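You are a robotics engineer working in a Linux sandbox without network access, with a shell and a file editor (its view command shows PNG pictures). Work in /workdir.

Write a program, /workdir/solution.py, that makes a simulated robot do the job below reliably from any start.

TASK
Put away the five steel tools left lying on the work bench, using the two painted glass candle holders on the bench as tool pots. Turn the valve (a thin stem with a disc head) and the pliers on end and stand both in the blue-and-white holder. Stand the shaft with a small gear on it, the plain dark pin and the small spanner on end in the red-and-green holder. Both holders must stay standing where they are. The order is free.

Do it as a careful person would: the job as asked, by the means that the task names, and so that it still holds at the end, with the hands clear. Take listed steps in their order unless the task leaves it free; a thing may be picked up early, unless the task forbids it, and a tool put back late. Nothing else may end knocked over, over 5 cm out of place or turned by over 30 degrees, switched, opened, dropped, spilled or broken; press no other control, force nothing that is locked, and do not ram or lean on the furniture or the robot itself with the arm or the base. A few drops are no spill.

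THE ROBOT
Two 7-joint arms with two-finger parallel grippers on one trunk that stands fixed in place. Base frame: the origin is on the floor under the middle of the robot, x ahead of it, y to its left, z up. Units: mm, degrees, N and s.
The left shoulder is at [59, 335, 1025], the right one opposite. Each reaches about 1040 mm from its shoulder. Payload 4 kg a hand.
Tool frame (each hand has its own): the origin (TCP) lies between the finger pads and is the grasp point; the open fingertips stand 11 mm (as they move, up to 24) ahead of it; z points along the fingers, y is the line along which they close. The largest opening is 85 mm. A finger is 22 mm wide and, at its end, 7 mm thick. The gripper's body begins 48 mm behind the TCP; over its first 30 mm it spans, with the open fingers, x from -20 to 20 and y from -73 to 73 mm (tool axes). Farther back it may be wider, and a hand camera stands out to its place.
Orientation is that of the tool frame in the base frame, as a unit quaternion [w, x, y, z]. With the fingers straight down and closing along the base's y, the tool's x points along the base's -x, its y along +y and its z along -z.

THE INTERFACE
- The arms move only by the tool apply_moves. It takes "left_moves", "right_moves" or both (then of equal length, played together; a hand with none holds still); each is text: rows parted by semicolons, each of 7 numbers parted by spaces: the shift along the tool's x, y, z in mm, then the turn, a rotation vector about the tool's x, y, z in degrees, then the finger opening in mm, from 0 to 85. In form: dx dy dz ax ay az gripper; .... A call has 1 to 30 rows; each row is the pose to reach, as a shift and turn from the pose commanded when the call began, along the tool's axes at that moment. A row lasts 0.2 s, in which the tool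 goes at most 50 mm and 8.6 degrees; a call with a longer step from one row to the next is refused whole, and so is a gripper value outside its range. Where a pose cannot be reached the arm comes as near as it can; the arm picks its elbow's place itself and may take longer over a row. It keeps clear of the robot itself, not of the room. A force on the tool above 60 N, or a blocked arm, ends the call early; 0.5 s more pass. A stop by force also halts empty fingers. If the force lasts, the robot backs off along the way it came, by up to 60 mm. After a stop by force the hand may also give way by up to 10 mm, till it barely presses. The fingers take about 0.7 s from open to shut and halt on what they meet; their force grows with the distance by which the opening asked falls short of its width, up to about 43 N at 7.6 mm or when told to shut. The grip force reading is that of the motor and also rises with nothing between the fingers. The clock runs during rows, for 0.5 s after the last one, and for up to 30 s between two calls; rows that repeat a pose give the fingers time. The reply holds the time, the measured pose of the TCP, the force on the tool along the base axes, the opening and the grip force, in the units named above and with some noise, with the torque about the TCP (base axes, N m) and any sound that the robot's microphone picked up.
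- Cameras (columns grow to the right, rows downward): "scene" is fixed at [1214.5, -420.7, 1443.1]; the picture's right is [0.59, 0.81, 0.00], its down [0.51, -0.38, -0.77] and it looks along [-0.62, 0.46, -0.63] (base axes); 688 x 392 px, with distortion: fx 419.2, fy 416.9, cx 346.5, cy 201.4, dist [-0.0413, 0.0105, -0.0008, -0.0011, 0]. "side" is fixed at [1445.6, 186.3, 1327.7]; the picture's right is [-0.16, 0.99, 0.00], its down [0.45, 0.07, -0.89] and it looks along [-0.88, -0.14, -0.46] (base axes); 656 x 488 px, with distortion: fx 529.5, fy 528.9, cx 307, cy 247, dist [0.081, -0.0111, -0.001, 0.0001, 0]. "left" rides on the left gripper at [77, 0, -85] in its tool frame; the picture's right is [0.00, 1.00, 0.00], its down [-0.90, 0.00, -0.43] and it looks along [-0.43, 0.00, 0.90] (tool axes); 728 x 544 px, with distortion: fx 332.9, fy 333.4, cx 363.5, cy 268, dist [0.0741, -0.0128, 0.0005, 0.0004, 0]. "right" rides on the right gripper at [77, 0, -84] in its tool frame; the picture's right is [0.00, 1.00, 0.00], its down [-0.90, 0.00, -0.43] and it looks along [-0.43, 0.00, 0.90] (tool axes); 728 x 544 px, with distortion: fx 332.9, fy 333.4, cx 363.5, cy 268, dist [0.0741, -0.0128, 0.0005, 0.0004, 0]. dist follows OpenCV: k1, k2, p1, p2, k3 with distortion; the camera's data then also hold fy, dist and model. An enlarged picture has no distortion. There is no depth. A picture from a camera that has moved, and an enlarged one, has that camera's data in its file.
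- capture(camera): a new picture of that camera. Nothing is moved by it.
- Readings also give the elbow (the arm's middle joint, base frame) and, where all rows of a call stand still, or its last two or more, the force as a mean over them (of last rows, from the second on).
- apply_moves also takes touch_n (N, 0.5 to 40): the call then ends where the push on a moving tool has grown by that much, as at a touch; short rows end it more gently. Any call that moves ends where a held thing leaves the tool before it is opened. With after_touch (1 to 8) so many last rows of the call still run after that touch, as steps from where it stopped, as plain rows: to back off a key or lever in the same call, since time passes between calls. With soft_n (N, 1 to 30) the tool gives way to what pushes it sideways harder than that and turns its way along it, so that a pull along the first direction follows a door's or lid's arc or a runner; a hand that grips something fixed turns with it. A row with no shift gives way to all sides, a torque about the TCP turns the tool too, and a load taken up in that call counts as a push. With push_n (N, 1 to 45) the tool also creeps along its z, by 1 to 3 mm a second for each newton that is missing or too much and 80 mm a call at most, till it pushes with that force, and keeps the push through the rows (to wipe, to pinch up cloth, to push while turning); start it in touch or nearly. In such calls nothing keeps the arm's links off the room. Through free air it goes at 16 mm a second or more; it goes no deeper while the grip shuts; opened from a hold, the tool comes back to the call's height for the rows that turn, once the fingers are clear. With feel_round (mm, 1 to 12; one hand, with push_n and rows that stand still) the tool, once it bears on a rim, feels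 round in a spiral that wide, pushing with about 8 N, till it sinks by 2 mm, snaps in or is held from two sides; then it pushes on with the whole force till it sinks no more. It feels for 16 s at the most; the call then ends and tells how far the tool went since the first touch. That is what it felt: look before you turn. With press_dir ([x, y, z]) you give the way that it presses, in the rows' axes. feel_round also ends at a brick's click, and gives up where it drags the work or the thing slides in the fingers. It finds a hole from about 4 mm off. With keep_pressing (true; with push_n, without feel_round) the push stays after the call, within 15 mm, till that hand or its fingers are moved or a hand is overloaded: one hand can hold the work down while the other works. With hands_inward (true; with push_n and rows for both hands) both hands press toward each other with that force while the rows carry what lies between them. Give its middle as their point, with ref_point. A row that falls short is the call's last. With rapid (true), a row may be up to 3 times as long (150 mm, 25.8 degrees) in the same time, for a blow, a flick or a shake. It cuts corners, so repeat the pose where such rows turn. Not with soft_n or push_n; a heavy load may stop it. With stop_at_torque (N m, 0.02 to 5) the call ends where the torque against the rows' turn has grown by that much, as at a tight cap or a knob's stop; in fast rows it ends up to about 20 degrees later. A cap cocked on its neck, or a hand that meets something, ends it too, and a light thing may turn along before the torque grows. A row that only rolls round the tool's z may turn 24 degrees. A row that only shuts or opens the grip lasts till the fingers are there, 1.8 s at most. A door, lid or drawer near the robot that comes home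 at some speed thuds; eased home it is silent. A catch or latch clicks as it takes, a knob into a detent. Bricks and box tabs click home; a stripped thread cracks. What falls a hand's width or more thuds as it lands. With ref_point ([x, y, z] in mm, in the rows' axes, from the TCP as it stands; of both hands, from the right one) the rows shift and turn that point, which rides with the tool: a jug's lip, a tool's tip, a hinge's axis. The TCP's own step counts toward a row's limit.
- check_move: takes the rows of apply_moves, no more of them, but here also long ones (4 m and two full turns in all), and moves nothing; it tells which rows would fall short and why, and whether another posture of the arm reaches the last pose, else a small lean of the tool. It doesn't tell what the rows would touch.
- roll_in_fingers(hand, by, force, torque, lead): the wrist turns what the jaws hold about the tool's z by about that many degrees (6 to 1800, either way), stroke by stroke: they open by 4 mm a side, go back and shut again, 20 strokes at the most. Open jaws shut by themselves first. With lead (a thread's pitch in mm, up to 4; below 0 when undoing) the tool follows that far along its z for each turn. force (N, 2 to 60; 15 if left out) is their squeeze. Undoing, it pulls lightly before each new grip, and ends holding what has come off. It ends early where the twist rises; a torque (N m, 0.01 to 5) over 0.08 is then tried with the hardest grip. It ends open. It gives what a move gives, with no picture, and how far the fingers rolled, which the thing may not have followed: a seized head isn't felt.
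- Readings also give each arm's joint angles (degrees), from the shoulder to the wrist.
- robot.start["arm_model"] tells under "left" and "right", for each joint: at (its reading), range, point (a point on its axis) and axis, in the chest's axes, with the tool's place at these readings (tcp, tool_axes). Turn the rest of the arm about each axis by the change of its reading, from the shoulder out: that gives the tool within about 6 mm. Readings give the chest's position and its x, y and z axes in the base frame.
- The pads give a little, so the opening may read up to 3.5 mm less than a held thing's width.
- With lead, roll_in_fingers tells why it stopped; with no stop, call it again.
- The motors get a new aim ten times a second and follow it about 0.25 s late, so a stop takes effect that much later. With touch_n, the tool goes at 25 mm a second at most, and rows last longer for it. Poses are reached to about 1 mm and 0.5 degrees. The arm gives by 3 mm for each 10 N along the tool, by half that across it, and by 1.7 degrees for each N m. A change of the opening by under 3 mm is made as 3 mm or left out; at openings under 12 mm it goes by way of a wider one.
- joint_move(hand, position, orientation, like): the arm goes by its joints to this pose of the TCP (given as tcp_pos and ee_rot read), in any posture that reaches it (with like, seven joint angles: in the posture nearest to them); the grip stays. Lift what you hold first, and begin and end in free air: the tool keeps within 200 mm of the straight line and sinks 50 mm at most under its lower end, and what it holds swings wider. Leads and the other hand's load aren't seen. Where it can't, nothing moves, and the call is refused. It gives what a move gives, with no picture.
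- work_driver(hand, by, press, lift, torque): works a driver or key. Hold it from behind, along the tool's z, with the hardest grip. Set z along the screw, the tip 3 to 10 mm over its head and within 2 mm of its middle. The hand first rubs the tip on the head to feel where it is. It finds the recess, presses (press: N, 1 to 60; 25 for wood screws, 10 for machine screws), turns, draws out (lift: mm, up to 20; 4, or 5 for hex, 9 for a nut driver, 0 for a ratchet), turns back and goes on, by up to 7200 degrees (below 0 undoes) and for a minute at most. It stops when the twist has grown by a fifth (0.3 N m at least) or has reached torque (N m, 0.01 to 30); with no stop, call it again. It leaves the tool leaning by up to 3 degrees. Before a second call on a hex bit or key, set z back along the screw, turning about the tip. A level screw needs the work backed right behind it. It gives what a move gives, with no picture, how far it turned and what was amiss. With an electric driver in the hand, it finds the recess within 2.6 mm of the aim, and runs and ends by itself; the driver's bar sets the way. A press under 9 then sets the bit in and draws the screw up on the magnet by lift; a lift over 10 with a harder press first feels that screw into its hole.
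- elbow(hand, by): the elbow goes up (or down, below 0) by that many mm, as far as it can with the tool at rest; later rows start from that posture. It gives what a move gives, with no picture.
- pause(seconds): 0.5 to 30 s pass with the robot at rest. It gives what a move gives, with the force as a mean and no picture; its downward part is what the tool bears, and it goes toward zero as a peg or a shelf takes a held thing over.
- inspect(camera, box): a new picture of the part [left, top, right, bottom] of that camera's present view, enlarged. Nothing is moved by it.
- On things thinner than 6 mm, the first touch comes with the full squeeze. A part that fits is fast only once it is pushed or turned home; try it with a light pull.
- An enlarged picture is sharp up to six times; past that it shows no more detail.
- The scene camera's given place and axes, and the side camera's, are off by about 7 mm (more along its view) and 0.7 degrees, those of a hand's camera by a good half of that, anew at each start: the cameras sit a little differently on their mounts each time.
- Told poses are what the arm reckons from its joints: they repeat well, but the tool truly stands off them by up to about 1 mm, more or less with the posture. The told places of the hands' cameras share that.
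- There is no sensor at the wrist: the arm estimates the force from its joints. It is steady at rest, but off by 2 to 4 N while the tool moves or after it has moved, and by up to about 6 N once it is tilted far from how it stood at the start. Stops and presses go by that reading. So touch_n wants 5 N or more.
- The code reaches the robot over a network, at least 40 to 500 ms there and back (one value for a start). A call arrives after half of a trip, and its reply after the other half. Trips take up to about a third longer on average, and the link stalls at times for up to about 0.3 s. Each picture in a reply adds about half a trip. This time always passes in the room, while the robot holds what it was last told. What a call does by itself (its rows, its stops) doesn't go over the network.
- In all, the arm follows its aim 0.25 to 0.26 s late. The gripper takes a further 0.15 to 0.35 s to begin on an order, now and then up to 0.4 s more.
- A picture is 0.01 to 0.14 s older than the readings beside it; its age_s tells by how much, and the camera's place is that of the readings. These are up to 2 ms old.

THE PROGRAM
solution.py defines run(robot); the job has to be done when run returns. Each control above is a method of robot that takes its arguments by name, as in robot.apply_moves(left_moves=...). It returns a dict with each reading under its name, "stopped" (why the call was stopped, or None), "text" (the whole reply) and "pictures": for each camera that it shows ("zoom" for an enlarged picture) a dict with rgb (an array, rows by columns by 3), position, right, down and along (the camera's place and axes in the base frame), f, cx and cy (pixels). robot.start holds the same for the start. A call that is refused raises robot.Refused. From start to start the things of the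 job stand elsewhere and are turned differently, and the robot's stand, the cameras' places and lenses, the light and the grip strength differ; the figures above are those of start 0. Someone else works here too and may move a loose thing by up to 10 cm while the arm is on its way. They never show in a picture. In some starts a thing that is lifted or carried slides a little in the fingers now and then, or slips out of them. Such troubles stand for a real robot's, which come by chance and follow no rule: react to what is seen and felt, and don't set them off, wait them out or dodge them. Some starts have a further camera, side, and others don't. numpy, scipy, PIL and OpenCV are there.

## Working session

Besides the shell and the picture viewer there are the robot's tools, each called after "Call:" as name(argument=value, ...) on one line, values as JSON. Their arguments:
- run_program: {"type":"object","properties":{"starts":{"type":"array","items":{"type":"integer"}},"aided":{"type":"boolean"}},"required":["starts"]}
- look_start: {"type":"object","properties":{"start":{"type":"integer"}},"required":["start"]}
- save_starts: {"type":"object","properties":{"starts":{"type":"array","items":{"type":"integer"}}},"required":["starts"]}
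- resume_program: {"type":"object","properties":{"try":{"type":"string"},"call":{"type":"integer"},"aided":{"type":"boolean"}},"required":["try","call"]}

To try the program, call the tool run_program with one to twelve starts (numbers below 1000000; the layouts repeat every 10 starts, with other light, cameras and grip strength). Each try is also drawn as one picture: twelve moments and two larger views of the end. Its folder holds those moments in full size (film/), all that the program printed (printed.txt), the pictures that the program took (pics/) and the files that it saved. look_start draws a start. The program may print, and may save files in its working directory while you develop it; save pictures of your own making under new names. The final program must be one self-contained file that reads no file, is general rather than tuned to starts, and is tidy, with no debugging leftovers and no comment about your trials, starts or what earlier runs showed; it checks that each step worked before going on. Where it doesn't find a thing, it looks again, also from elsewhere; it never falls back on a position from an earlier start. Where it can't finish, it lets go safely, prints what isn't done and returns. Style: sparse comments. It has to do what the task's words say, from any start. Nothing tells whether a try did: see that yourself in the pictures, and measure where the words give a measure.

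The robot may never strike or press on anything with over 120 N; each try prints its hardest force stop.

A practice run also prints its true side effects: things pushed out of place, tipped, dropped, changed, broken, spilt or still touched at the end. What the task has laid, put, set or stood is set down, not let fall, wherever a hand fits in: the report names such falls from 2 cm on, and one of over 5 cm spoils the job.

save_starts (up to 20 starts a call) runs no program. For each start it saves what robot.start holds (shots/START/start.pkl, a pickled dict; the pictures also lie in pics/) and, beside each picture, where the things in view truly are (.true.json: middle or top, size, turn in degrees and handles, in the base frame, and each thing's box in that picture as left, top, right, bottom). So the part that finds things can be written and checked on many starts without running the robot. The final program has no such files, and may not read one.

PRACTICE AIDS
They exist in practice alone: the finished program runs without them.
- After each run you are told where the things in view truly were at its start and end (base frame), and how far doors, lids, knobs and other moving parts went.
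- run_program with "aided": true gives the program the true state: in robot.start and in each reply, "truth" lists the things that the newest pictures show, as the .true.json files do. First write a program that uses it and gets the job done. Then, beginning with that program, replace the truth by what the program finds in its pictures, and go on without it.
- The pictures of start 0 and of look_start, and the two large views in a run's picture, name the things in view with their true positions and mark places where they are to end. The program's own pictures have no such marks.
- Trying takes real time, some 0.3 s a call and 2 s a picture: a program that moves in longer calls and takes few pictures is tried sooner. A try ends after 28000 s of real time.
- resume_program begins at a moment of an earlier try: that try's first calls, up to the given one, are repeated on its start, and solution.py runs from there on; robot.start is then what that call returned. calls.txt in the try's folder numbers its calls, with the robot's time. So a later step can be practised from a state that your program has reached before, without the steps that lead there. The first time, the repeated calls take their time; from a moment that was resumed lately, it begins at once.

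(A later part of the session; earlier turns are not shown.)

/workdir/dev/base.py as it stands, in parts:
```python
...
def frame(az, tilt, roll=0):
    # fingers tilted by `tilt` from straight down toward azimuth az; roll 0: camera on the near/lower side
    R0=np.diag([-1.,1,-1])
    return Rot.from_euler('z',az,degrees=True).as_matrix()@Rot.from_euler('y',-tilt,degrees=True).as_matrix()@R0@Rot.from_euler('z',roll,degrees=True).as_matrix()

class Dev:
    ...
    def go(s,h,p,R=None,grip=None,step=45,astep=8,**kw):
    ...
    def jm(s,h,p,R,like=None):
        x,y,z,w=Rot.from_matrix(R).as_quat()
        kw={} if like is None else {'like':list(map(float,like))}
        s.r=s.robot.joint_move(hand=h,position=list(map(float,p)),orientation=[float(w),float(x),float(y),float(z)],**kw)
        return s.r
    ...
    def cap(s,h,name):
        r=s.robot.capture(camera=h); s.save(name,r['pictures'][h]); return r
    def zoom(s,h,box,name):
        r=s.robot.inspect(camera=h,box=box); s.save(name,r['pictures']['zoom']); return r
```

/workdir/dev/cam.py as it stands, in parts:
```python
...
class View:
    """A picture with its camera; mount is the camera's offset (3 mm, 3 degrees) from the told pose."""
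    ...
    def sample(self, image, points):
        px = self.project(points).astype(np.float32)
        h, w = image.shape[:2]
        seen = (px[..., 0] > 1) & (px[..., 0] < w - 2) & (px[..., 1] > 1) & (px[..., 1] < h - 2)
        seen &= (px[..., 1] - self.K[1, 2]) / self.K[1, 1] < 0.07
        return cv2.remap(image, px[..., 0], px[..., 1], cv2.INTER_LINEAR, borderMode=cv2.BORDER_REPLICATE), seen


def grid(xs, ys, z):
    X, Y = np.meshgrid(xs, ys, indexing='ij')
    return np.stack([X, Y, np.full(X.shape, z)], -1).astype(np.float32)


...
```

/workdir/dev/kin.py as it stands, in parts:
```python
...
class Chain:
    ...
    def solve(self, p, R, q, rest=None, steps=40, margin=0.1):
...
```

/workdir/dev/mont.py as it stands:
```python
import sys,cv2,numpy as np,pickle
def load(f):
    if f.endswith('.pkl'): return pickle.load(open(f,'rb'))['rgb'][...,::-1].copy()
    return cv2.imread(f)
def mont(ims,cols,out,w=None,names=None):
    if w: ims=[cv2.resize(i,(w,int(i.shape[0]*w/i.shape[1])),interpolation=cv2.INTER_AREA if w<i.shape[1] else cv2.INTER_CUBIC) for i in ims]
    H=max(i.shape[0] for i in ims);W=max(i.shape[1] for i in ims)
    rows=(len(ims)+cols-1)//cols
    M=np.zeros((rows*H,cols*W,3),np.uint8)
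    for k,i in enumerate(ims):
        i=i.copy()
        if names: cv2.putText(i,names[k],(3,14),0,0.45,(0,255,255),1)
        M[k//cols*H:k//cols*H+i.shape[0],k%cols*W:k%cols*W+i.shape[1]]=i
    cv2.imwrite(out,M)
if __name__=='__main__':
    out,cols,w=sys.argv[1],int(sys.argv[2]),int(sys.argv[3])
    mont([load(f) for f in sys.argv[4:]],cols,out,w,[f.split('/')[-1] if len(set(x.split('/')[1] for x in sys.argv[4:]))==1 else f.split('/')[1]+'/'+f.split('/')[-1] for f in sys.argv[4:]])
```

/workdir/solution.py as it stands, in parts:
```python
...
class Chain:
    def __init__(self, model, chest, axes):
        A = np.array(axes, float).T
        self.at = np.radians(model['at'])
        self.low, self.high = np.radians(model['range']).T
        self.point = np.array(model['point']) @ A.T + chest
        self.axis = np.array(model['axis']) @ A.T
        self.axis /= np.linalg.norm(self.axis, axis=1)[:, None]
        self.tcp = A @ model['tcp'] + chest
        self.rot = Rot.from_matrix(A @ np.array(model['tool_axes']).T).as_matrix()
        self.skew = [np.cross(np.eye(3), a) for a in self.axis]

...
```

View /workdir/v/a.png

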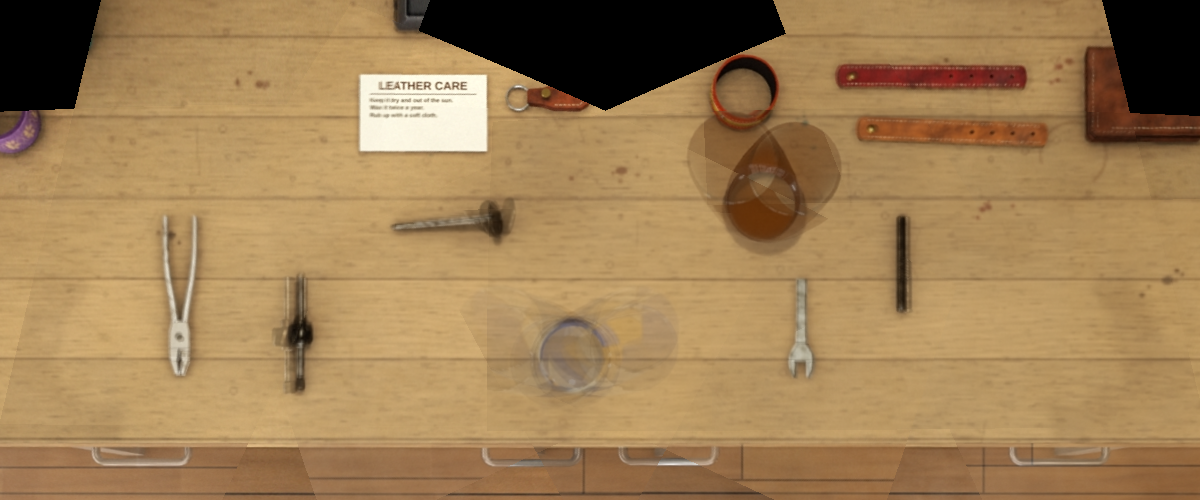

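View /workdir/v/b.png

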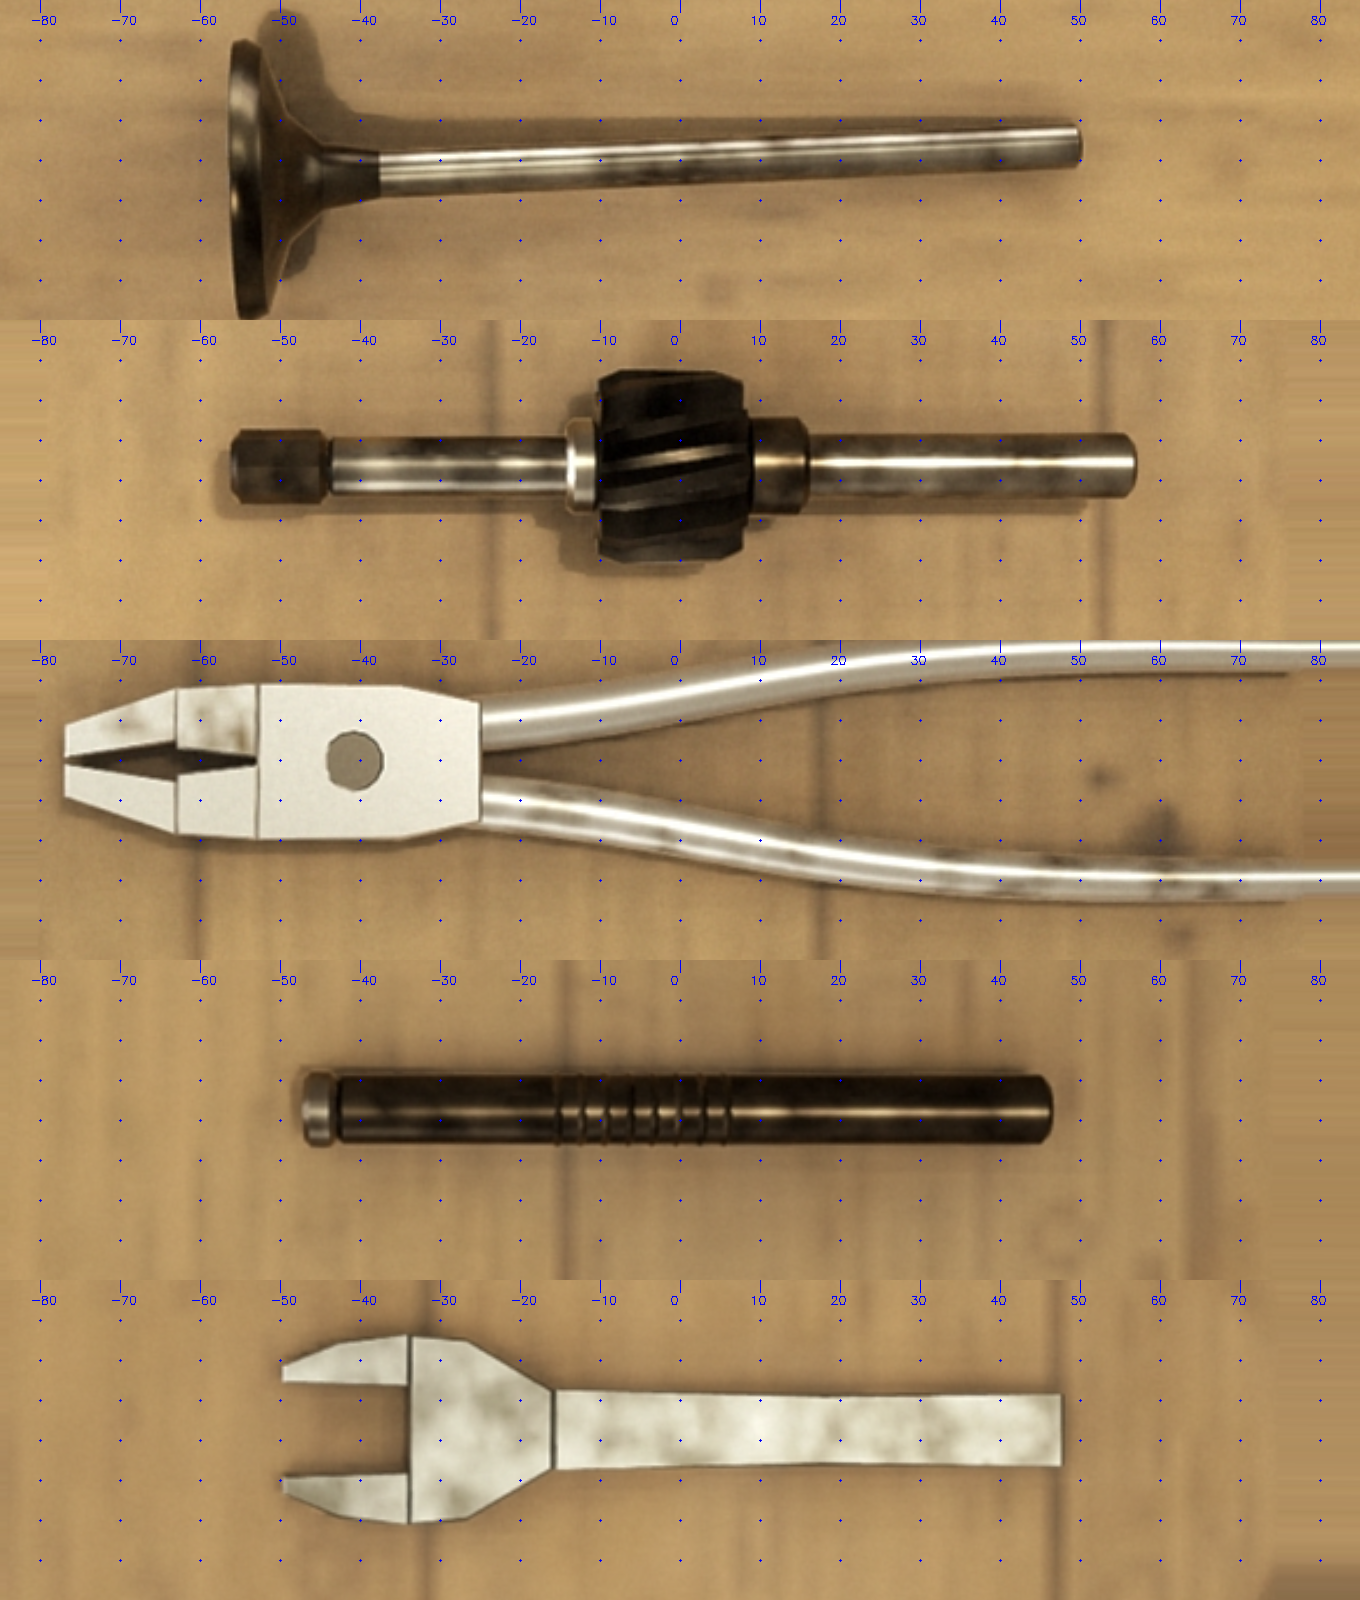

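```bash
cd /workdir; cat > dev/t3.py <<'E'
import sys,pickle,time; sys.path.insert(0,'dev')
from cam import *
from mont import mont
np.set_printoptions(suppress=True,linewidth=200)
R='runs/003_start3/'
m={'left':np.array([1.06,-2.41,-4,0.16,0.11,0.2]),'right':np.array([2.54,2.06,-3.4,0.19,-0.14,-0.3])}
ims=[]
for f,h,c in (('side0','left',(642,28)),('side1','right',(794,-161)),('left_s0','left',(642,28)),('right_s2','right',(794,-161))):
    v=View(pickle.load(open(R+f+'.pkl','rb')),h,m[h])
    c=np.array([*c,800.]); d=c-v.pos; d[2]=0; d/=np.linalg.norm(d); n=np.array([-d[1],d[0],0])
    Z,Y=np.meshgrid(np.arange(95,-15,-1/6),np.arange(-55,55,1/6),indexing='ij')
    P=c+Y[...,None]*n+Z[...,None]*[0,0,1]
    o,s=v.sample(v.rgb,P)
    for z in range(0,76,15):
        for y in (-40,-35,-30,30,35,40): cv2.circle(o,((y+55)*6,(95-z)*6),2,(0,255,0),-1)
    ims.append(o[...,::-1])
for f,h,c in (('top0','left',(642,28)),('top1','right',(794,-161))):
    v=View(pickle.load(open(R+f+'.pkl','rb')),h,m[h])
    P=grid(np.arange(-55,55,1/6)+c[0],np.arange(-55,55,1/6)+c[1],875.)
    o,s=v.sample(v.rgb,P)
    for r in (30,35,40):
        for a in np.arange(0,6.28,.2618): cv2.circle(o,(int(330+6*r*np.cos(a)),int(330+6*r*np.sin(a))),1,(0,255,0),-1)
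    ims.append(o[...,::-1])
mont([ims[i] for i in (0,2,4,1,3,5)],3,'v/a.png',520)
E
python3 dev/t3.py
```

```text
(no output)
```

View /workdir/v/a.png

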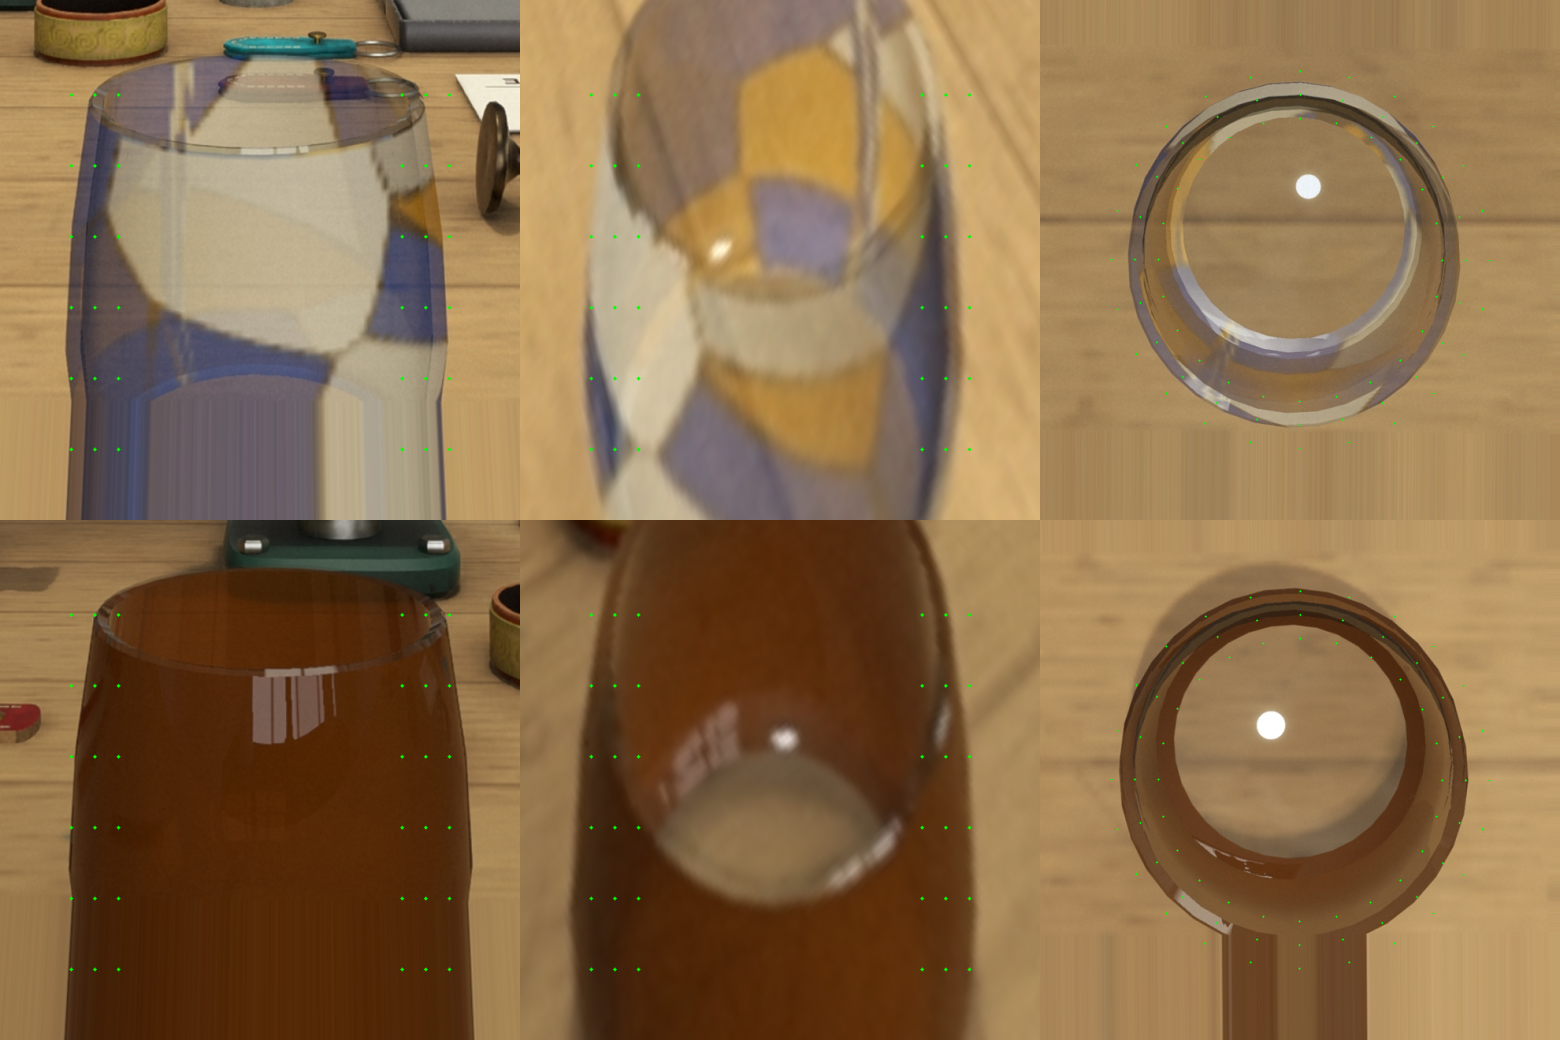

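```bash
cd /workdir; cat > dev/geo.py <<'E'
import numpy as np
from scipy.spatial.transform import Rotation as Rot

UP = np.array([0., 0, 1])


def unit(v):
    return v / np.linalg.norm(v, axis=-1, keepdims=True)


def heading(degrees):
    a = np.radians(degrees)
    return np.array([np.cos(a), np.sin(a), 0])


def turn(axis, degrees):
    return Rot.from_rotvec(np.multiply.outer(degrees, axis), degrees=True).as_matrix()


def pose(rot, pos):
    T = np.eye(4)
    T[:3, :3], T[:3, 3] = rot, pos
    return T


def shifted(T, by):
    return pose(T[:3, :3], T[:3, 3] + by)


def carry(T, points):
    return points @ np.swapaxes(T[..., :3, :3], -1, -2) + T[..., None, :3, 3]


def loft(sections, half_thickness=None, sides=12):
    """Convex pieces along x between sections (x, y, half width); round unless a thickness is given."""
    a = np.arange(sides) * 2 * np.pi / sides
    if half_thickness:
        rings = [np.array([[x, y + i * r, k * half_thickness] for i, k in ((1, 1), (-1, 1), (-1, -1), (1, -1))]) for x, y, r in sections]
    else:
        rings = [np.column_stack([np.full(sides, x), y + r * np.cos(a), r * np.sin(a)]) for x, y, r in sections]
    return [np.array(pair, float) for pair in zip(rings, rings[1:]) if pair[0][0, 0] != pair[1][0, 0]]


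def mirrored(pieces):
    return pieces + [p * [1, -1, 1] for p in pieces]


def skin(pieces, step=5):
    out = []
    for a, b in pieces:
        n = int(np.linalg.norm(b - a, axis=1).max() / step) + 2
        out += [a + t * (b - a) for t in np.linspace(0, 1, n)]
    points = np.vstack(out)
    return points[np.unique(np.round(points / 3.5), axis=0, return_index=True)[1]]


class Tool:
    """Its long axis is x. grips: (end that goes down, x of the pinch, width there, cost)."""

    def __init__(self, name, holder, pieces, height, grips, flat=False, slope=0):
        self.name, self.holder, self.pieces, self.grips = name, holder, pieces, grips
        self.height, self.flat, self.slope = height, flat, slope
        self.points = skin(pieces)
        self.half = max(p[..., 0].max() for p in pieces)
        self.pose, self.stored = None, False

    def lying(self, x, y, yaw, bench):
        return pose(turn(UP, yaw) @ turn([0, 1, 0], self.slope), [x, y, bench + self.height])


def make_tools():
    shaft = loft([(-56.5, 0, 4.5), (-44, 0, 4.5), (-44, 0, 3.6), (-14, 0, 3.6), (-14, 0, 6), (-10, 0, 6), (-10, 0, 11.5),
                  (8.5, 0, 11.5), (8.5, 0, 6), (16, 0, 6), (16, 0, 4), (56.5, 0, 4)])
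    pin = loft([(-46.5, 0, 4.6), (46.5, 0, 4.4)])
    spanner = (loft([(-34, 0, 11.8), (-27, 0, 11.2), (-16, 0, 5), (49, 0, 4.5)], 2)
               + mirrored(loft([(-49, 6.7, 1), (-43, 8.2, 2.5), (-34, 8.7, 3.1)], 2)))
    valve = loft([(-54, 0, 17.5), (-51, 0, 17.5), (-47.5, 0, 10), (-42.5, 0, 3.8), (-35, 0, 2.9), (54, 0, 2.8)], sides=16)
    pliers = (loft([(-78, 0, 4.5), (-64, 0, 9), (-54, 0, 9.7), (-35, 0, 9.7), (-26, 0, 7.5)], 4)
              + mirrored(loft([(-26, 5, 3.2), (-10, 7, 3.2), (10, 10.8, 3.2), (30, 13.6, 3), (50, 14.6, 3), (78, 14.3, 2.8)])))
    return [
        Tool('gear shaft', 'red', shaft, 11.5, [(1, -36, 7.2, 0), (-1, 40, 8, 0)]),
        Tool('pin', 'red', pin, 4.7, [(1, -37, 9, 0), (-1, 37, 9, 0)]),
        Tool('spanner', 'red', spanner, 2, [(1, -33, 23.6, 0), (-1, 37, 9, 0)], flat=True),
        Tool('valve', 'blue', valve, 10.2, [(-1, 34, 5.6, 0)], slope=8),
        Tool('pliers', 'blue', pliers, 4, [(-1, 26, 32.5, 0), (-1, 14, 29, 1.5), (1, -44, 19.4, 8)], flat=True)]


class Holder:
    HEIGHT, FLOOR = 75, 6

    def __init__(self, name, scale):
        self.name, self.centre = name, None
        self.levels = np.array([0., 4, 14, 28, 48, 75])
        self.radii = np.array([31., 33.5, 37, 39, 38.2, 35]) * scale
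        self.mouth = self.radii[-1] - 3

    def distance(self, points):
        d = points - self.centre
        z = d[..., 2]
        wall = np.abs(np.hypot(d[..., 0], d[..., 1]) - np.interp(z, self.levels, self.radii) + 1.5) - 1.5
        return np.where(z > self.HEIGHT, np.hypot(np.maximum(wall, 0), z - self.HEIGHT), wall)


def tip_ahead(opening):
    return 24 - 57 * (1 - np.sqrt(1 - (opening / 114 - 0.093) ** 2))


def hand_balls(opening):
    """The hand as balls (x, y, z, radius) in the tool frame."""
    y, tip = opening / 2, tip_ahead(opening)
    side = [(x, y + k, tip - 1, 1) for x in (-10, -3, 3, 10) for k in (1, 6)]
    side += [(x, y + r, tip - back, r) for x in (-1, 0, 1) for back, r in ((4, 3.5), (9, 3.5), (14, 3.8), (20, 4.2), (26, 5), (33, 6))
             for x in [x * (11 - r)]]
    for t in np.linspace(0, 1, 4):
        side += [(x, (1 - t) * (y + 12) + t * (50 + y / 4), (1 - t) * (tip - 46) - t * 68, 11) for x in (-8, 8)]
    side += [(x, k, -62, 14) for x in (-6, 6) for k in (10, 30)] + [(0, 45, -85, 22), (0, 18, -90, 26)]
    side = np.array(side, float)
    body = [(0, 0, -112, 40), (0, 0, -145, 46), (0, 0, -185, 48), (0, 0, -230, 48), (0, 0, -275, 50), (0, 0, -310, 52),
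            (82, 0, -94, 21), (58, 0, -112, 14), (-42, 0, -120, 22)]
    return np.vstack([side, side * [1, -1, 1, 1], body])
E
cat > dev/e3.py <<'E'
def hand_frame(u, alpha, side):
    a=np.radians(alpha)
    z=np.sin(a)*u-np.cos(a)*UP
    x=side*(np.cos(a)*u+np.sin(a)*UP)
    return np.column_stack([x,np.cross(z,x),z])
def pinch_point(alpha, side, width, height):
    # middle of the pad's section at `height` above its lowest corner, tool frame
    a=np.radians(abs(alpha)); sg=side*(1 if alpha>=0 else -1)
    p1=np.array([-11,-height/np.cos(a)])
    x2=min(11,-11+height/max(np.sin(a),1e-6))
    p2=np.array([x2,-(height-(x2+11)*np.sin(a))/np.cos(a)])
    m=(p1+p2)/2
    return np.array([sg*m[0],0,tip_ahead(width)+m[1]])
def run(robot):
    d=Dev(robot); st=robot.start
    np.set_printoptions(suppress=True,precision=1)
    C={h:Chain(st['arm_model'][h],np.array(st['chest position']),st['chest axes']) for h in ('left','right')}
    def to(h,T):
        q0=np.radians(d.r[h+'_joint angles'])
        seeds=np.radians([[-15,35,-45,80,j5,j6,j7] for j5,j6 in ((20,70),(20,-40),(-120,60),(120,60),(-120,-60),(120,-60)) for j7 in (-120,0,120)])
        seeds=np.vstack([q0,seeds])
        q,ok=C[h].solve(T[:3,3],T[:3,:3],seeds,rest=np.radians(-45))
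        cost=np.linalg.norm(q-q0,axis=1)+1000*~ok+10*np.maximum(0,np.abs(q[:,[0,2,4,6]])-2.7).sum(1)
        q=q[cost.argmin()]
        d.jm(h,T[:3,3],T[:3,:3],np.degrees(q))
        print('  to',h,cost.min().round(1),np.degrees(q).round(),d.r[h+'_joint angles'],d.r['time_s'],d.r['stopped'],d.r[h+'_width'])
    def line(h,T,**kw):
        d.go(h,T[:3,3],T[:3,:3],**kw)
        print('  line',np.array(d.r[h+'_tcp_pos'])-T[:3,3],d.r[h+'_joint angles'],d.r[h+'_contact_force'],d.r[h+'_width'],d.r[h+'_finger_force'],d.r['time_s'])
    def now(h):
        p,R=pose0(d.r,h); return pose(R,p)
    def truth(tag):
        r=robot.inspect(camera='scene',box=[0,0,688,392]) if 0 else robot.capture(camera='scene')
        for t in r['truth']:
            if t['name'] in NAMES.values() or t['name'] in('painted candle holder','pliers handle'): print('     ',tag,t['name'],t['centre'],t.get('yaw'),t.get('tilt'),t.get('foot_top_z'),t.get('now'))
    NAMES={'gear shaft':'pinion shaft','pin':'steel drift pin','spanner':'old spanner','valve':'engine valve','pliers':'pair of pliers'}
    T={t['name']:t for t in st['truth']}
    H={('blue' if t['size'][0]==48 else 'red'):np.array([*t['top'][:2],800.]) for t in st['truth'] if t['name']=='candle holder'}
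    tools={t.name:t for t in make_tools()}
    for n,t in tools.items():
        c=T[NAMES[n]]['centre']; t.pose=t.lying(c[0],c[1]-(3.5 if n=='pliers' else 0),92 if n=='valve' else 0,800)
    park={h:pose(frame(0,25,180),[390,450*s,1090]) for h,s in (('left',1),('right',-1))}
    for n,h,gi,alpha,side,az,rho,lean in JOBS:
        o='left' if h=='right' else 'right'
        t=tools[n]; sg,sx,w,_=t.grips[gi]
        print(n)
        hc=H[t.holder]
        # observer
        camp=hc+heading(az+(90 if o=='left' else -90)+(35 if o=='left' else -35))*330+[0,0,260]
        al=unit(hc+[0,0,90]-camp); azo=np.degrees(np.arctan2(al[1],al[0])); pitch=np.degrees(np.arcsin(-al[2]))
        Ro=frame(azo,90-pitch-25+8,0)
        to(o,pose(Ro,camp-Ro@[77,0,-85]))
        u=sg*t.pose[:3,0]; u=unit(u*[1,1,0])
        g=carry(t.pose,np.array([[sx,0,0.]]))[0]
        R=hand_frame(u,alpha,side)
        pp=pinch_point(alpha,side,w,g[2]-800-0.5)
        G=pose(R,g-R@pp)
        wo=w+16
        to(h,shifted(G,-R[:,2]*70+[0,0,40]))
        line(h,shifted(G,[0,0,8]),grip=wo)
        line(h,shifted(G,[0,0,-5]),step=1,touch_n=7)
        c=now(h); low=carry(c,np.array([[x,y,tip_ahead(wo)] for x in(-11,11) for y in (-wo/2-7,wo/2+7)]))[:,2].min()
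        print('  touch: tip z',low,d.r['stopped'])
        line(h,shifted(c,[0,0,800.8-low if 0 else 1.2]))
        line(h,now(h),grip=0)
        robot.pause(seconds=0.5)
        G=now(h); inhand=np.linalg.inv(G)@t.pose
        line(h,shifted(G,[0,0,40]),step=15)
        d.cap(h,n+'_lift')
        line(h,shifted(G,[0,0,150]))
        # place
        hv=heading(az); dvec=np.cos(np.radians(lean))*UP+np.sin(np.radians(lean))*hv
        a=-sg*dvec; cz=-unit(hv-dvec*(hv@dvec))
        Rt=np.column_stack([a,np.cross(cz,a),cz])
        foot=hc+hv*rho+[0,0,6]
        P=pose(Rt,foot+dvec*t.half)@np.linalg.inv(inhand)
        pre=shifted(P,dvec*20+UP*85-hv*(0))
        to(h,shifted(pre,[0,0,70]))
        line(h,pre)
        truth('held')
        d.cap(h,n+'_pre'); d.zoom(o,[363-150,225-112,363+150,225+112],n+'_obs')
        line(h,shifted(P,dvec*20+UP*60),step=15)
        line(h,shifted(P,dvec*10),step=10,touch_n=8)
        line(h,shifted(P,-dvec*8),step=1,touch_n=6)
        print('  floor',(now(h)[:3,3]-P[:3,3]),d.r['stopped'])
        line(h,shifted(now(h),dvec*1))
        d.zoom(o,[363-150,225-112,363+150,225+112],n+'_in')
        line(h,now(h),grip=w+10)
        c=now(h)
        line(h,shifted(c,-c[:3,2]*50+UP*10),step=8)
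        line(h,shifted(now(h),UP*80))
        d.zoom(o,[363-150,225-112,363+150,225+112],n+'_out')
        truth('after')
        d.grip[h]=85; line(h,now(h))
        to(h,park[h])
JOBS=[('gear shaft','left',0,40,1,-45,6,14),('pin','right',0,45,1,10,10,14),('spanner','right',0,40,1,75,10,15),('valve','left',0,35,1,-30,-8,0),('pliers','left',0,0,-1,-30,15,10)]
E
sed 's/\bpose(/pose0(/g' dev/base.py > dev/base0.py; cat dev/base0.py dev/kin.py dev/geo.py dev/e3.py > solution.py
```

```text
(no output)
```

Call:
run_program(starts=[3], aided=true)

```text
start 3: the program crashed; ended at 23 s after 11 calls; force stops 0; side effects: pinion shaft is still touched; picture: runs/004_start3/film.png
truly, at the start (base frame, mm): engine valve middle [772.0, 154.0, 810.0], turned 32.0 degrees; candle holder top [642.0, 28.0, 806.0], turned -87.0 degrees; pinion shaft middle [664.0, 300.0, 812.0], turned -90.0 degrees; candle holder top [794.0, -161.0, 806.0], turned 53.0 degrees; steel drift pin middle [733.0, -300.0, 805.0], turned -90.0 degrees; old spanner middle [671.0, -200.0, 802.0], turned -90.0 degrees; pair of pliers middle [702.0, 423.0, 804.0], turned -90.0 degrees; painted candle holder middle [642.0, 28.0, 837.0], turned -25.0 degrees; pliers handle middle [688.0, 415.0, 805.0], turned to -0.0 degrees (shut 0.0, open 28.0); painted candle holder middle [794.0, -161.0, 837.0], turned 122.0 degrees; corded bracelet middle [900.0, -140.0, 808.0], turned -90.0 degrees; leather strap middle [865.0, -350.0, 802.0], turned -92.0 degrees
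truly, at the end (base frame, mm): engine valve middle [772.0, 154.0, 810.0], turned 32.0 degrees; candle holder top [642.0, 28.0, 806.0], turned -87.0 degrees; pinion shaft middle [664.0, 301.0, 961.0], turned -90.0 degrees; candle holder top [794.0, -161.0, 806.0], turned 53.0 degrees; steel drift pin middle [733.0, -300.0, 805.0], turned -90.0 degrees; old spanner middle [671.0, -200.0, 802.0], turned -90.0 degrees; pair of pliers middle [702.0, 423.0, 804.0], turned -90.0 degrees; pliers handle middle [688.0, 415.0, 805.0], turned to -0.0 degrees (shut 0.0, open 28.0); painted candle holder middle [642.0, 28.0, 837.0], turned -25.0 degrees; painted candle holder middle [794.0, -161.0, 837.0], turned 122.0 degrees; care card middle [885.0, 178.0, 801.0], turned -90.0 degrees; tag drawer middle [757.0, 505.0, 669.0], slid to 0.0 (shut 0.0, open 320.0); brown fob key ring middle [900.0, 82.0, 803.0], turned to -0.1 degrees (shut -120.0, open 120.0); corded bracelet middle [900.0, -140.0, 808.0], turned -90.0 degrees; leather strap middle [865.0, -350.0, 802.0], turned -92.0 degrees; ribbon bracelet middle [875.0, 590.0, 811.0], turned -90.0 degrees
truly, parts that move: pliers handle turns from 0 (shut) to 28 (open) degrees: -0 at the start, -0 to -0 on the way, -0 at the end; tag drawer slides from 0 (shut) to 320 (open) mm: 0 at the start, 0 to 0 on the way, 0 at the end; brown fob key ring turns from -120 (shut) to 120 (open) degrees: -0.1 at the start, -0.1 to -0.1 on the way, -0.1 at the end; brown fob rivet slides from 0 (shut) to 3 (open) mm: 0 at the start, 0 to 0 on the way, 0 at the end; strap drawer slides from 0 (shut) to 320 (open) mm: 0 at the start, 0 to 0 on the way, 0 at the end
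gear shaft
  to right 1.4 [-21.  11. -44. 114.  52.  18. 126.] [-20.3, 10.9, -42.7, 114.6, 51.0, 17.4, 127.3] 4.0 None 85.3
  to left 2.8 [-19.  23. -30. 126. -64. -17.  63.] [-18.2, 23.2, -29.7, 126.1, -63.2, -16.2, 62.4] 9.6 None 85.3
  line [-0.2  0.  -0.6] [-19.8, 42.3, -34.5, 122.1, -45.8, -30.7, 51.4] [0.1, -1.0, -0.5] 22.9 0.1 11.5
stopped stopped in row 12 (left hand): the force on the tool changed by as much as was asked; the commanded pose now lies on the row's line, as far along as the tool got
  line [ 0.5 -0.5  5. ] [-19.2, 43.2, -33.9, 121.7, -45.7, -30.9, 51.3] [-1.0, 1.2, 0.3] 22.9 0.0 14.8
  touch: tip z 800.5978888213631 stopped in row 12 (left hand): the force on the tool changed by as much as was asked; the commanded pose now lies on the row's line, as far along as the tool got
  line [ 0.  -0.1 -0.2] [-19.1, 43.0, -33.8, 121.7, -45.9, -30.7, 51.4] [-1.3, 0.6, -0.2] 22.9 0.1 15.8
  line [ 0.1 -0.1  0. ] [-19.1, 43.0, -33.8, 121.7, -45.9, -30.7, 51.4] [-1.3, 0.5, -0.2] 9.3 38.1 17.3
  line [-0.3  0.2  0.8] [-16.6, 35.2, -29.6, 120.5, -54.0, -22.5, 56.5] [-0.3, 2.0, 1.0] 9.3 38.0 20.0
  line [-0.2  0.5 -0.3] [-17.2, 20.7, -28.6, 113.4, -118.3, -16.1, 117.8] [1.6, -0.4, -2.2] 9.3 38.1 23.0
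Traceback (most recent call last):
  File "solution.py", line 280, in run
    to(h,shifted(pre,[0,0,70]))
    ~~^^^^^^^^^^^^^^^^^^^^^^^^^
  File "solution.py", line 227, in to
    d.jm(h,T[:3,3],T[:3,:3],np.degrees(q))
    ~~~~^^^^^^^^^^^^^^^^^^^^^^^^^^^^^^^^^^
  File "solution.py", line 32, in jm
    s.r=s.robot.joint_move(hand=h,position=list(map(float,p)),orientation=[float(w),float(x),float(y),float(z)],**kw)
        ~~~~~~~~~~~~~~~~~~^^^^^^^^^^^^^^^^^^^^^^^^^^^^^^^^^^^^^^^^^^^^^^^^^^^^^^^^^^^^^^^^^^^^^^^^^^^^^^^^^^^^^^^^^^^
Refused: it found no way there; nothing moved
```

```bash
cd /workdir; mkdir -p src; cp dev/geo.py src/10_geo.py; cat > src/20_arm.py <<'E'
import numpy as np
from scipy.spatial.transform import Rotation as Rot

WRIST = 310
REACH = 716
CAMERA = np.array([77., 0, -85])


class Trouble(Exception):
    pass


class Chain:
    """Kinematics of one arm, for many postures at once."""
    SEEDS = np.radians([[0, 40, -40, 80, j5, j6, j7] for j5 in (-120, 0, 120) for j6 in (-55, 55) for j7 in (-100, 100)])

    def __init__(self, model, chest, axes):
        A = np.array(axes, float).T
        self.at = np.radians(model['at'])
        self.low, self.high = np.radians(model['range']).T
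        self.point = np.array(model['point']) @ A.T + chest
        self.axis = unit(np.array(model['axis']) @ A.T)
        self.tool = pose(Rot.from_matrix(A @ np.array(model['tool_axes']).T).as_matrix(), A @ model['tcp'] + chest)
        self.skew = [np.cross(np.eye(3), a) for a in self.axis]
        self.shoulder = self.point[1]

    def forward(self, q):
        T = np.tile(np.eye(4), (len(q), 1, 1))
        R, t, points, axes = T[:, :3, :3], T[:, :3, 3], [], []
        for i, K in enumerate(self.skew):
            points.append(R @ self.point[i] + t)
            axes.append(R @ self.axis[i])
            a = (q[:, i] - self.at[i])[:, None, None]
            R = R @ (np.eye(3) + np.sin(a) * K + (1 - np.cos(a)) * (K @ K))
            t = points[-1] - R @ self.point[i]
        T[:, :3, :3], T[:, :3, 3] = R, t
        return T @ self.tool, np.stack(points, 1), np.stack(axes, 1)

    def solve(self, goal, q, steps=14, elbow=None):
        for k in range(steps):
            T, points, axes = self.forward(q)
            e = np.hstack([(goal[..., :3, 3] - T[:, :3, 3]) / 300,
                           Rot.from_matrix(goal[..., :3, :3] @ T[:, :3, :3].transpose(0, 2, 1)).as_rotvec()])
            size = np.linalg.norm(e, axis=1)
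            e *= np.minimum(1, 0.5 / (size + 1e-9))[:, None]
            J = np.concatenate([np.cross(axes, T[:, None, :3, 3] - points) / 300, axes], 2)
            pull = np.zeros(q.shape)
            if elbow is not None and k < steps - 6:
                pull[:, 2] = 0.25 * (elbow - q[:, 2])
            Jt = J.transpose(0, 2, 1)
            step = J @ np.linalg.solve(Jt @ J + 5e-4 * np.eye(6), e[..., None] - Jt @ pull[..., None])
            q = np.clip(q + pull + step[..., 0], self.low + 0.05, self.high - 0.05)
        return q, size < 0.005

    def stretch(self, T):
        return np.linalg.norm(T[..., :3, 3] - WRIST * T[..., :3, 2] - self.shoulder, axis=-1)

    def drawn_in(self, T, reach=REACH):
        d = T[:3, 3] - WRIST * T[:3, 2] - self.shoulder
        flat = np.hypot(d[0], d[1])
        return shifted(T, -d * [1, 1, 0] / flat * max(0, flat - np.sqrt(max(reach ** 2 - d[2] ** 2, 0))))

    def postures(self, poses, near):
        """Postures at the first pose from which straight moves lead through the others: (cost, first, last), best first."""
        seeds = np.vstack([near, np.tile(self.SEEDS, (3, 1))])
        elbow = np.radians(np.r_[-40, np.repeat([-60, -35, -10], len(self.SEEDS))])
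        first, ok = self.solve(poses[0], seeds, 32, elbow)
        first = first[ok]
        q, cost = first, self.strain(first)
        for T in between(poses, 45)[1:]:
            if not len(q):
                break
            nxt, ok = self.solve(T, q, 6)
            ok &= np.abs(nxt - q).max(1) < 0.6
            first, q, cost = first[ok], nxt[ok], np.maximum(cost, self.strain(nxt))[ok]
        cost = cost + 0.6 * np.linalg.norm(first - near, axis=1)
        out = []
        for i in np.argsort(cost):
            if all(np.abs(first[i] - f).max() > 0.2 for _, f, _ in out):
                out.append((cost[i], first[i], q[i]))
        return out

    def strain(self, q):
        room = np.minimum(q - self.low, self.high - q)
        limits = np.maximum(0, 0.4 - room).sum(1) * 12
        straight_wrist = np.maximum(0, 0.35 - np.abs(q[:, 5])) * 8
        return limits + straight_wrist + np.abs(q[:, 2] + 0.6) + 10 * np.maximum(0, np.abs(q[:, 0]) - 1.4)

    def balls(self, q, opening, held=None):
        """Centres and radii of balls that cover forearm, hand and held points."""
        T, joints, _ = self.forward(q)
        hand = hand_balls(opening)
        if held is not None:
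            hand = np.vstack([hand, np.c_[held, np.full(len(held), 8)]])
        links = [joints[:, a] + t * (joints[:, b] - joints[:, a]) for a, b in ((1, 3), (3, 5)) for t in (0.4, 0.6, 0.8, 1)]
        return np.concatenate([carry(T, hand[:, :3]), np.stack(links, 1)], 1), np.r_[hand[:, 3], np.full(len(links), 58)]


def between(poses, step):
    out = [poses[0]]
    for a, b in zip(poses, poses[1:]):
        rotation = Rot.from_matrix(b[:3, :3] @ a[:3, :3].T).as_rotvec()
        n = int(max(np.linalg.norm(b[:3, 3] - a[:3, 3]), 200 * np.linalg.norm(rotation)) / step) + 1
        out += [pose(Rot.from_rotvec(t * rotation).as_matrix() @ a[:3, :3], a[:3, 3] + t * (b[:3, 3] - a[:3, 3]))
                for t in np.arange(1, n + 1) / n]
    return np.array(out)


class Arm:
    def __init__(self, robot, name, readings):
        self.robot, self.name, self.readings = robot, name, readings
        self.side = 1 if name == 'left' else -1
        self.chain = Chain(robot.start['arm_model'][name], np.array(robot.start['chest position']), robot.start['chest axes'])
        self.opening, self.mount = 85, np.zeros(6)
        self.tool, self.held = None, None

    def read(self, key):
        return np.array(self.readings[f'{self.name}_{key}'], float)

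    @property
    def pose(self):
        return pose(Rot.from_quat(np.roll(self.read('ee_rot'), -1)).as_matrix(), self.read('tcp_pos'))

    @property
    def joints(self):
        return np.radians(self.read('joint angles'))

    @property
    def width(self):
        return float(self.read('width'))

    def call(self, control, **arguments):
        try:
            reply = control(**arguments)
        except self.robot.Refused as why:
            raise Trouble(f'a move was refused ({why})')
        self.readings.update(reply)
        return reply['stopped']

    def rows(self, rows, **options):
        text = ';'.join(' '.join(f'{v:.2f}' for v in (*row, self.opening)) for row in rows)
        return self.call(self.robot.apply_moves, **{f'{self.name}_moves': text}, **options)

    def line(self, goal, step=25, **options):
        """Goes straight to the pose; tells why it was stopped, if it was."""
        while True:
            d = np.linalg.inv(self.pose) @ goal
            move = np.r_[d[:3, 3], Rot.from_matrix(d[:3, :3]).as_rotvec(degrees=True)]
            n = int(max(np.linalg.norm(move[:3]) / step, np.linalg.norm(move[3:]) / 5)) + 1
            before = self.pose
            stopped = self.rows([move * (i + 1) / n for i in range(min(n, 30))], **options)
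            if stopped or n <= 30:
                return stopped
            if np.abs(self.pose - before).max() < 0.3:
                return 'the arm makes no way'

    def go(self, goal, step=25, **options):
        stopped = self.line(goal, step, **options)
        if stopped or np.linalg.norm(self.pose[:3, 3] - goal[:3, 3]) > 6:
            raise Trouble(f'the {self.name} hand fell short ({stopped})')

    def nudge(self, by):
        return self.rows([np.r_[by @ self.pose[:3, :3], 0, 0, 0]])

    def fingers(self, opening):
        self.opening = min(opening, 85)
        return self.rows(np.zeros((2, 6)))

    def swing(self, q, goal=None):
        if goal is None:
            goal = self.chain.forward(q[None])[0][0]
        stopped = self.call(self.robot.joint_move, hand=self.name, position=goal[:3, 3].tolist(), like=np.degrees(q).tolist(),
                            orientation=np.roll(Rot.from_matrix(goal[:3, :3]).as_quat(), 1).tolist())
        if stopped:
            raise Trouble(f'the {self.name} arm was stopped ({stopped})')


def camera_at(place, azimuth, tilt, roll):
    """Hand pose with its camera at a place; the fingers lean from straight down toward the azimuth."""
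    R = turn(UP, azimuth) @ turn([0, -1, 0], tilt) @ np.diag([-1., 1, -1]) @ turn(UP, roll)
    return pose(R, np.array(place) - R @ CAMERA)
E
cat > dev/e4.py <<'E'
import pickle
def run(robot):
    rd=dict(robot.start)
    arms=[Arm(robot,n,rd) for n in ('left','right')]
    out=[]
    def look(a,place,az,tilt,roll,snap=True):
        T=camera_at(np.array(place)*[1,a.side,1],az*a.side,tilt,roll*a.side)
        c,q,_=a.chain.postures([T],a.joints)[0]
        a.swing(q,T); print(a.name,round(c,1),np.degrees(q).round(),rd['time_s'])
        if snap: out.append((a.name,robot.capture(camera=a.name)['pictures'][a.name]))
    for a in arms:
        look(a,(440,340,1150),-25,18,0)
        look(a,(690,270,1160),-20,14,-90)
        look(a,(560,300,1200),0,26,180)
    for a in arms:
        look(a,(660,70,1160),-25,22,180)
        look(a,(500,400,1200),0,25,180,False)
    pickle.dump((out,robot.start['truth']),open('survey.pkl','wb'))
E
cat src/10_geo.py src/20_arm.py dev/e4.py > solution.py
```

```text
(no output)
```

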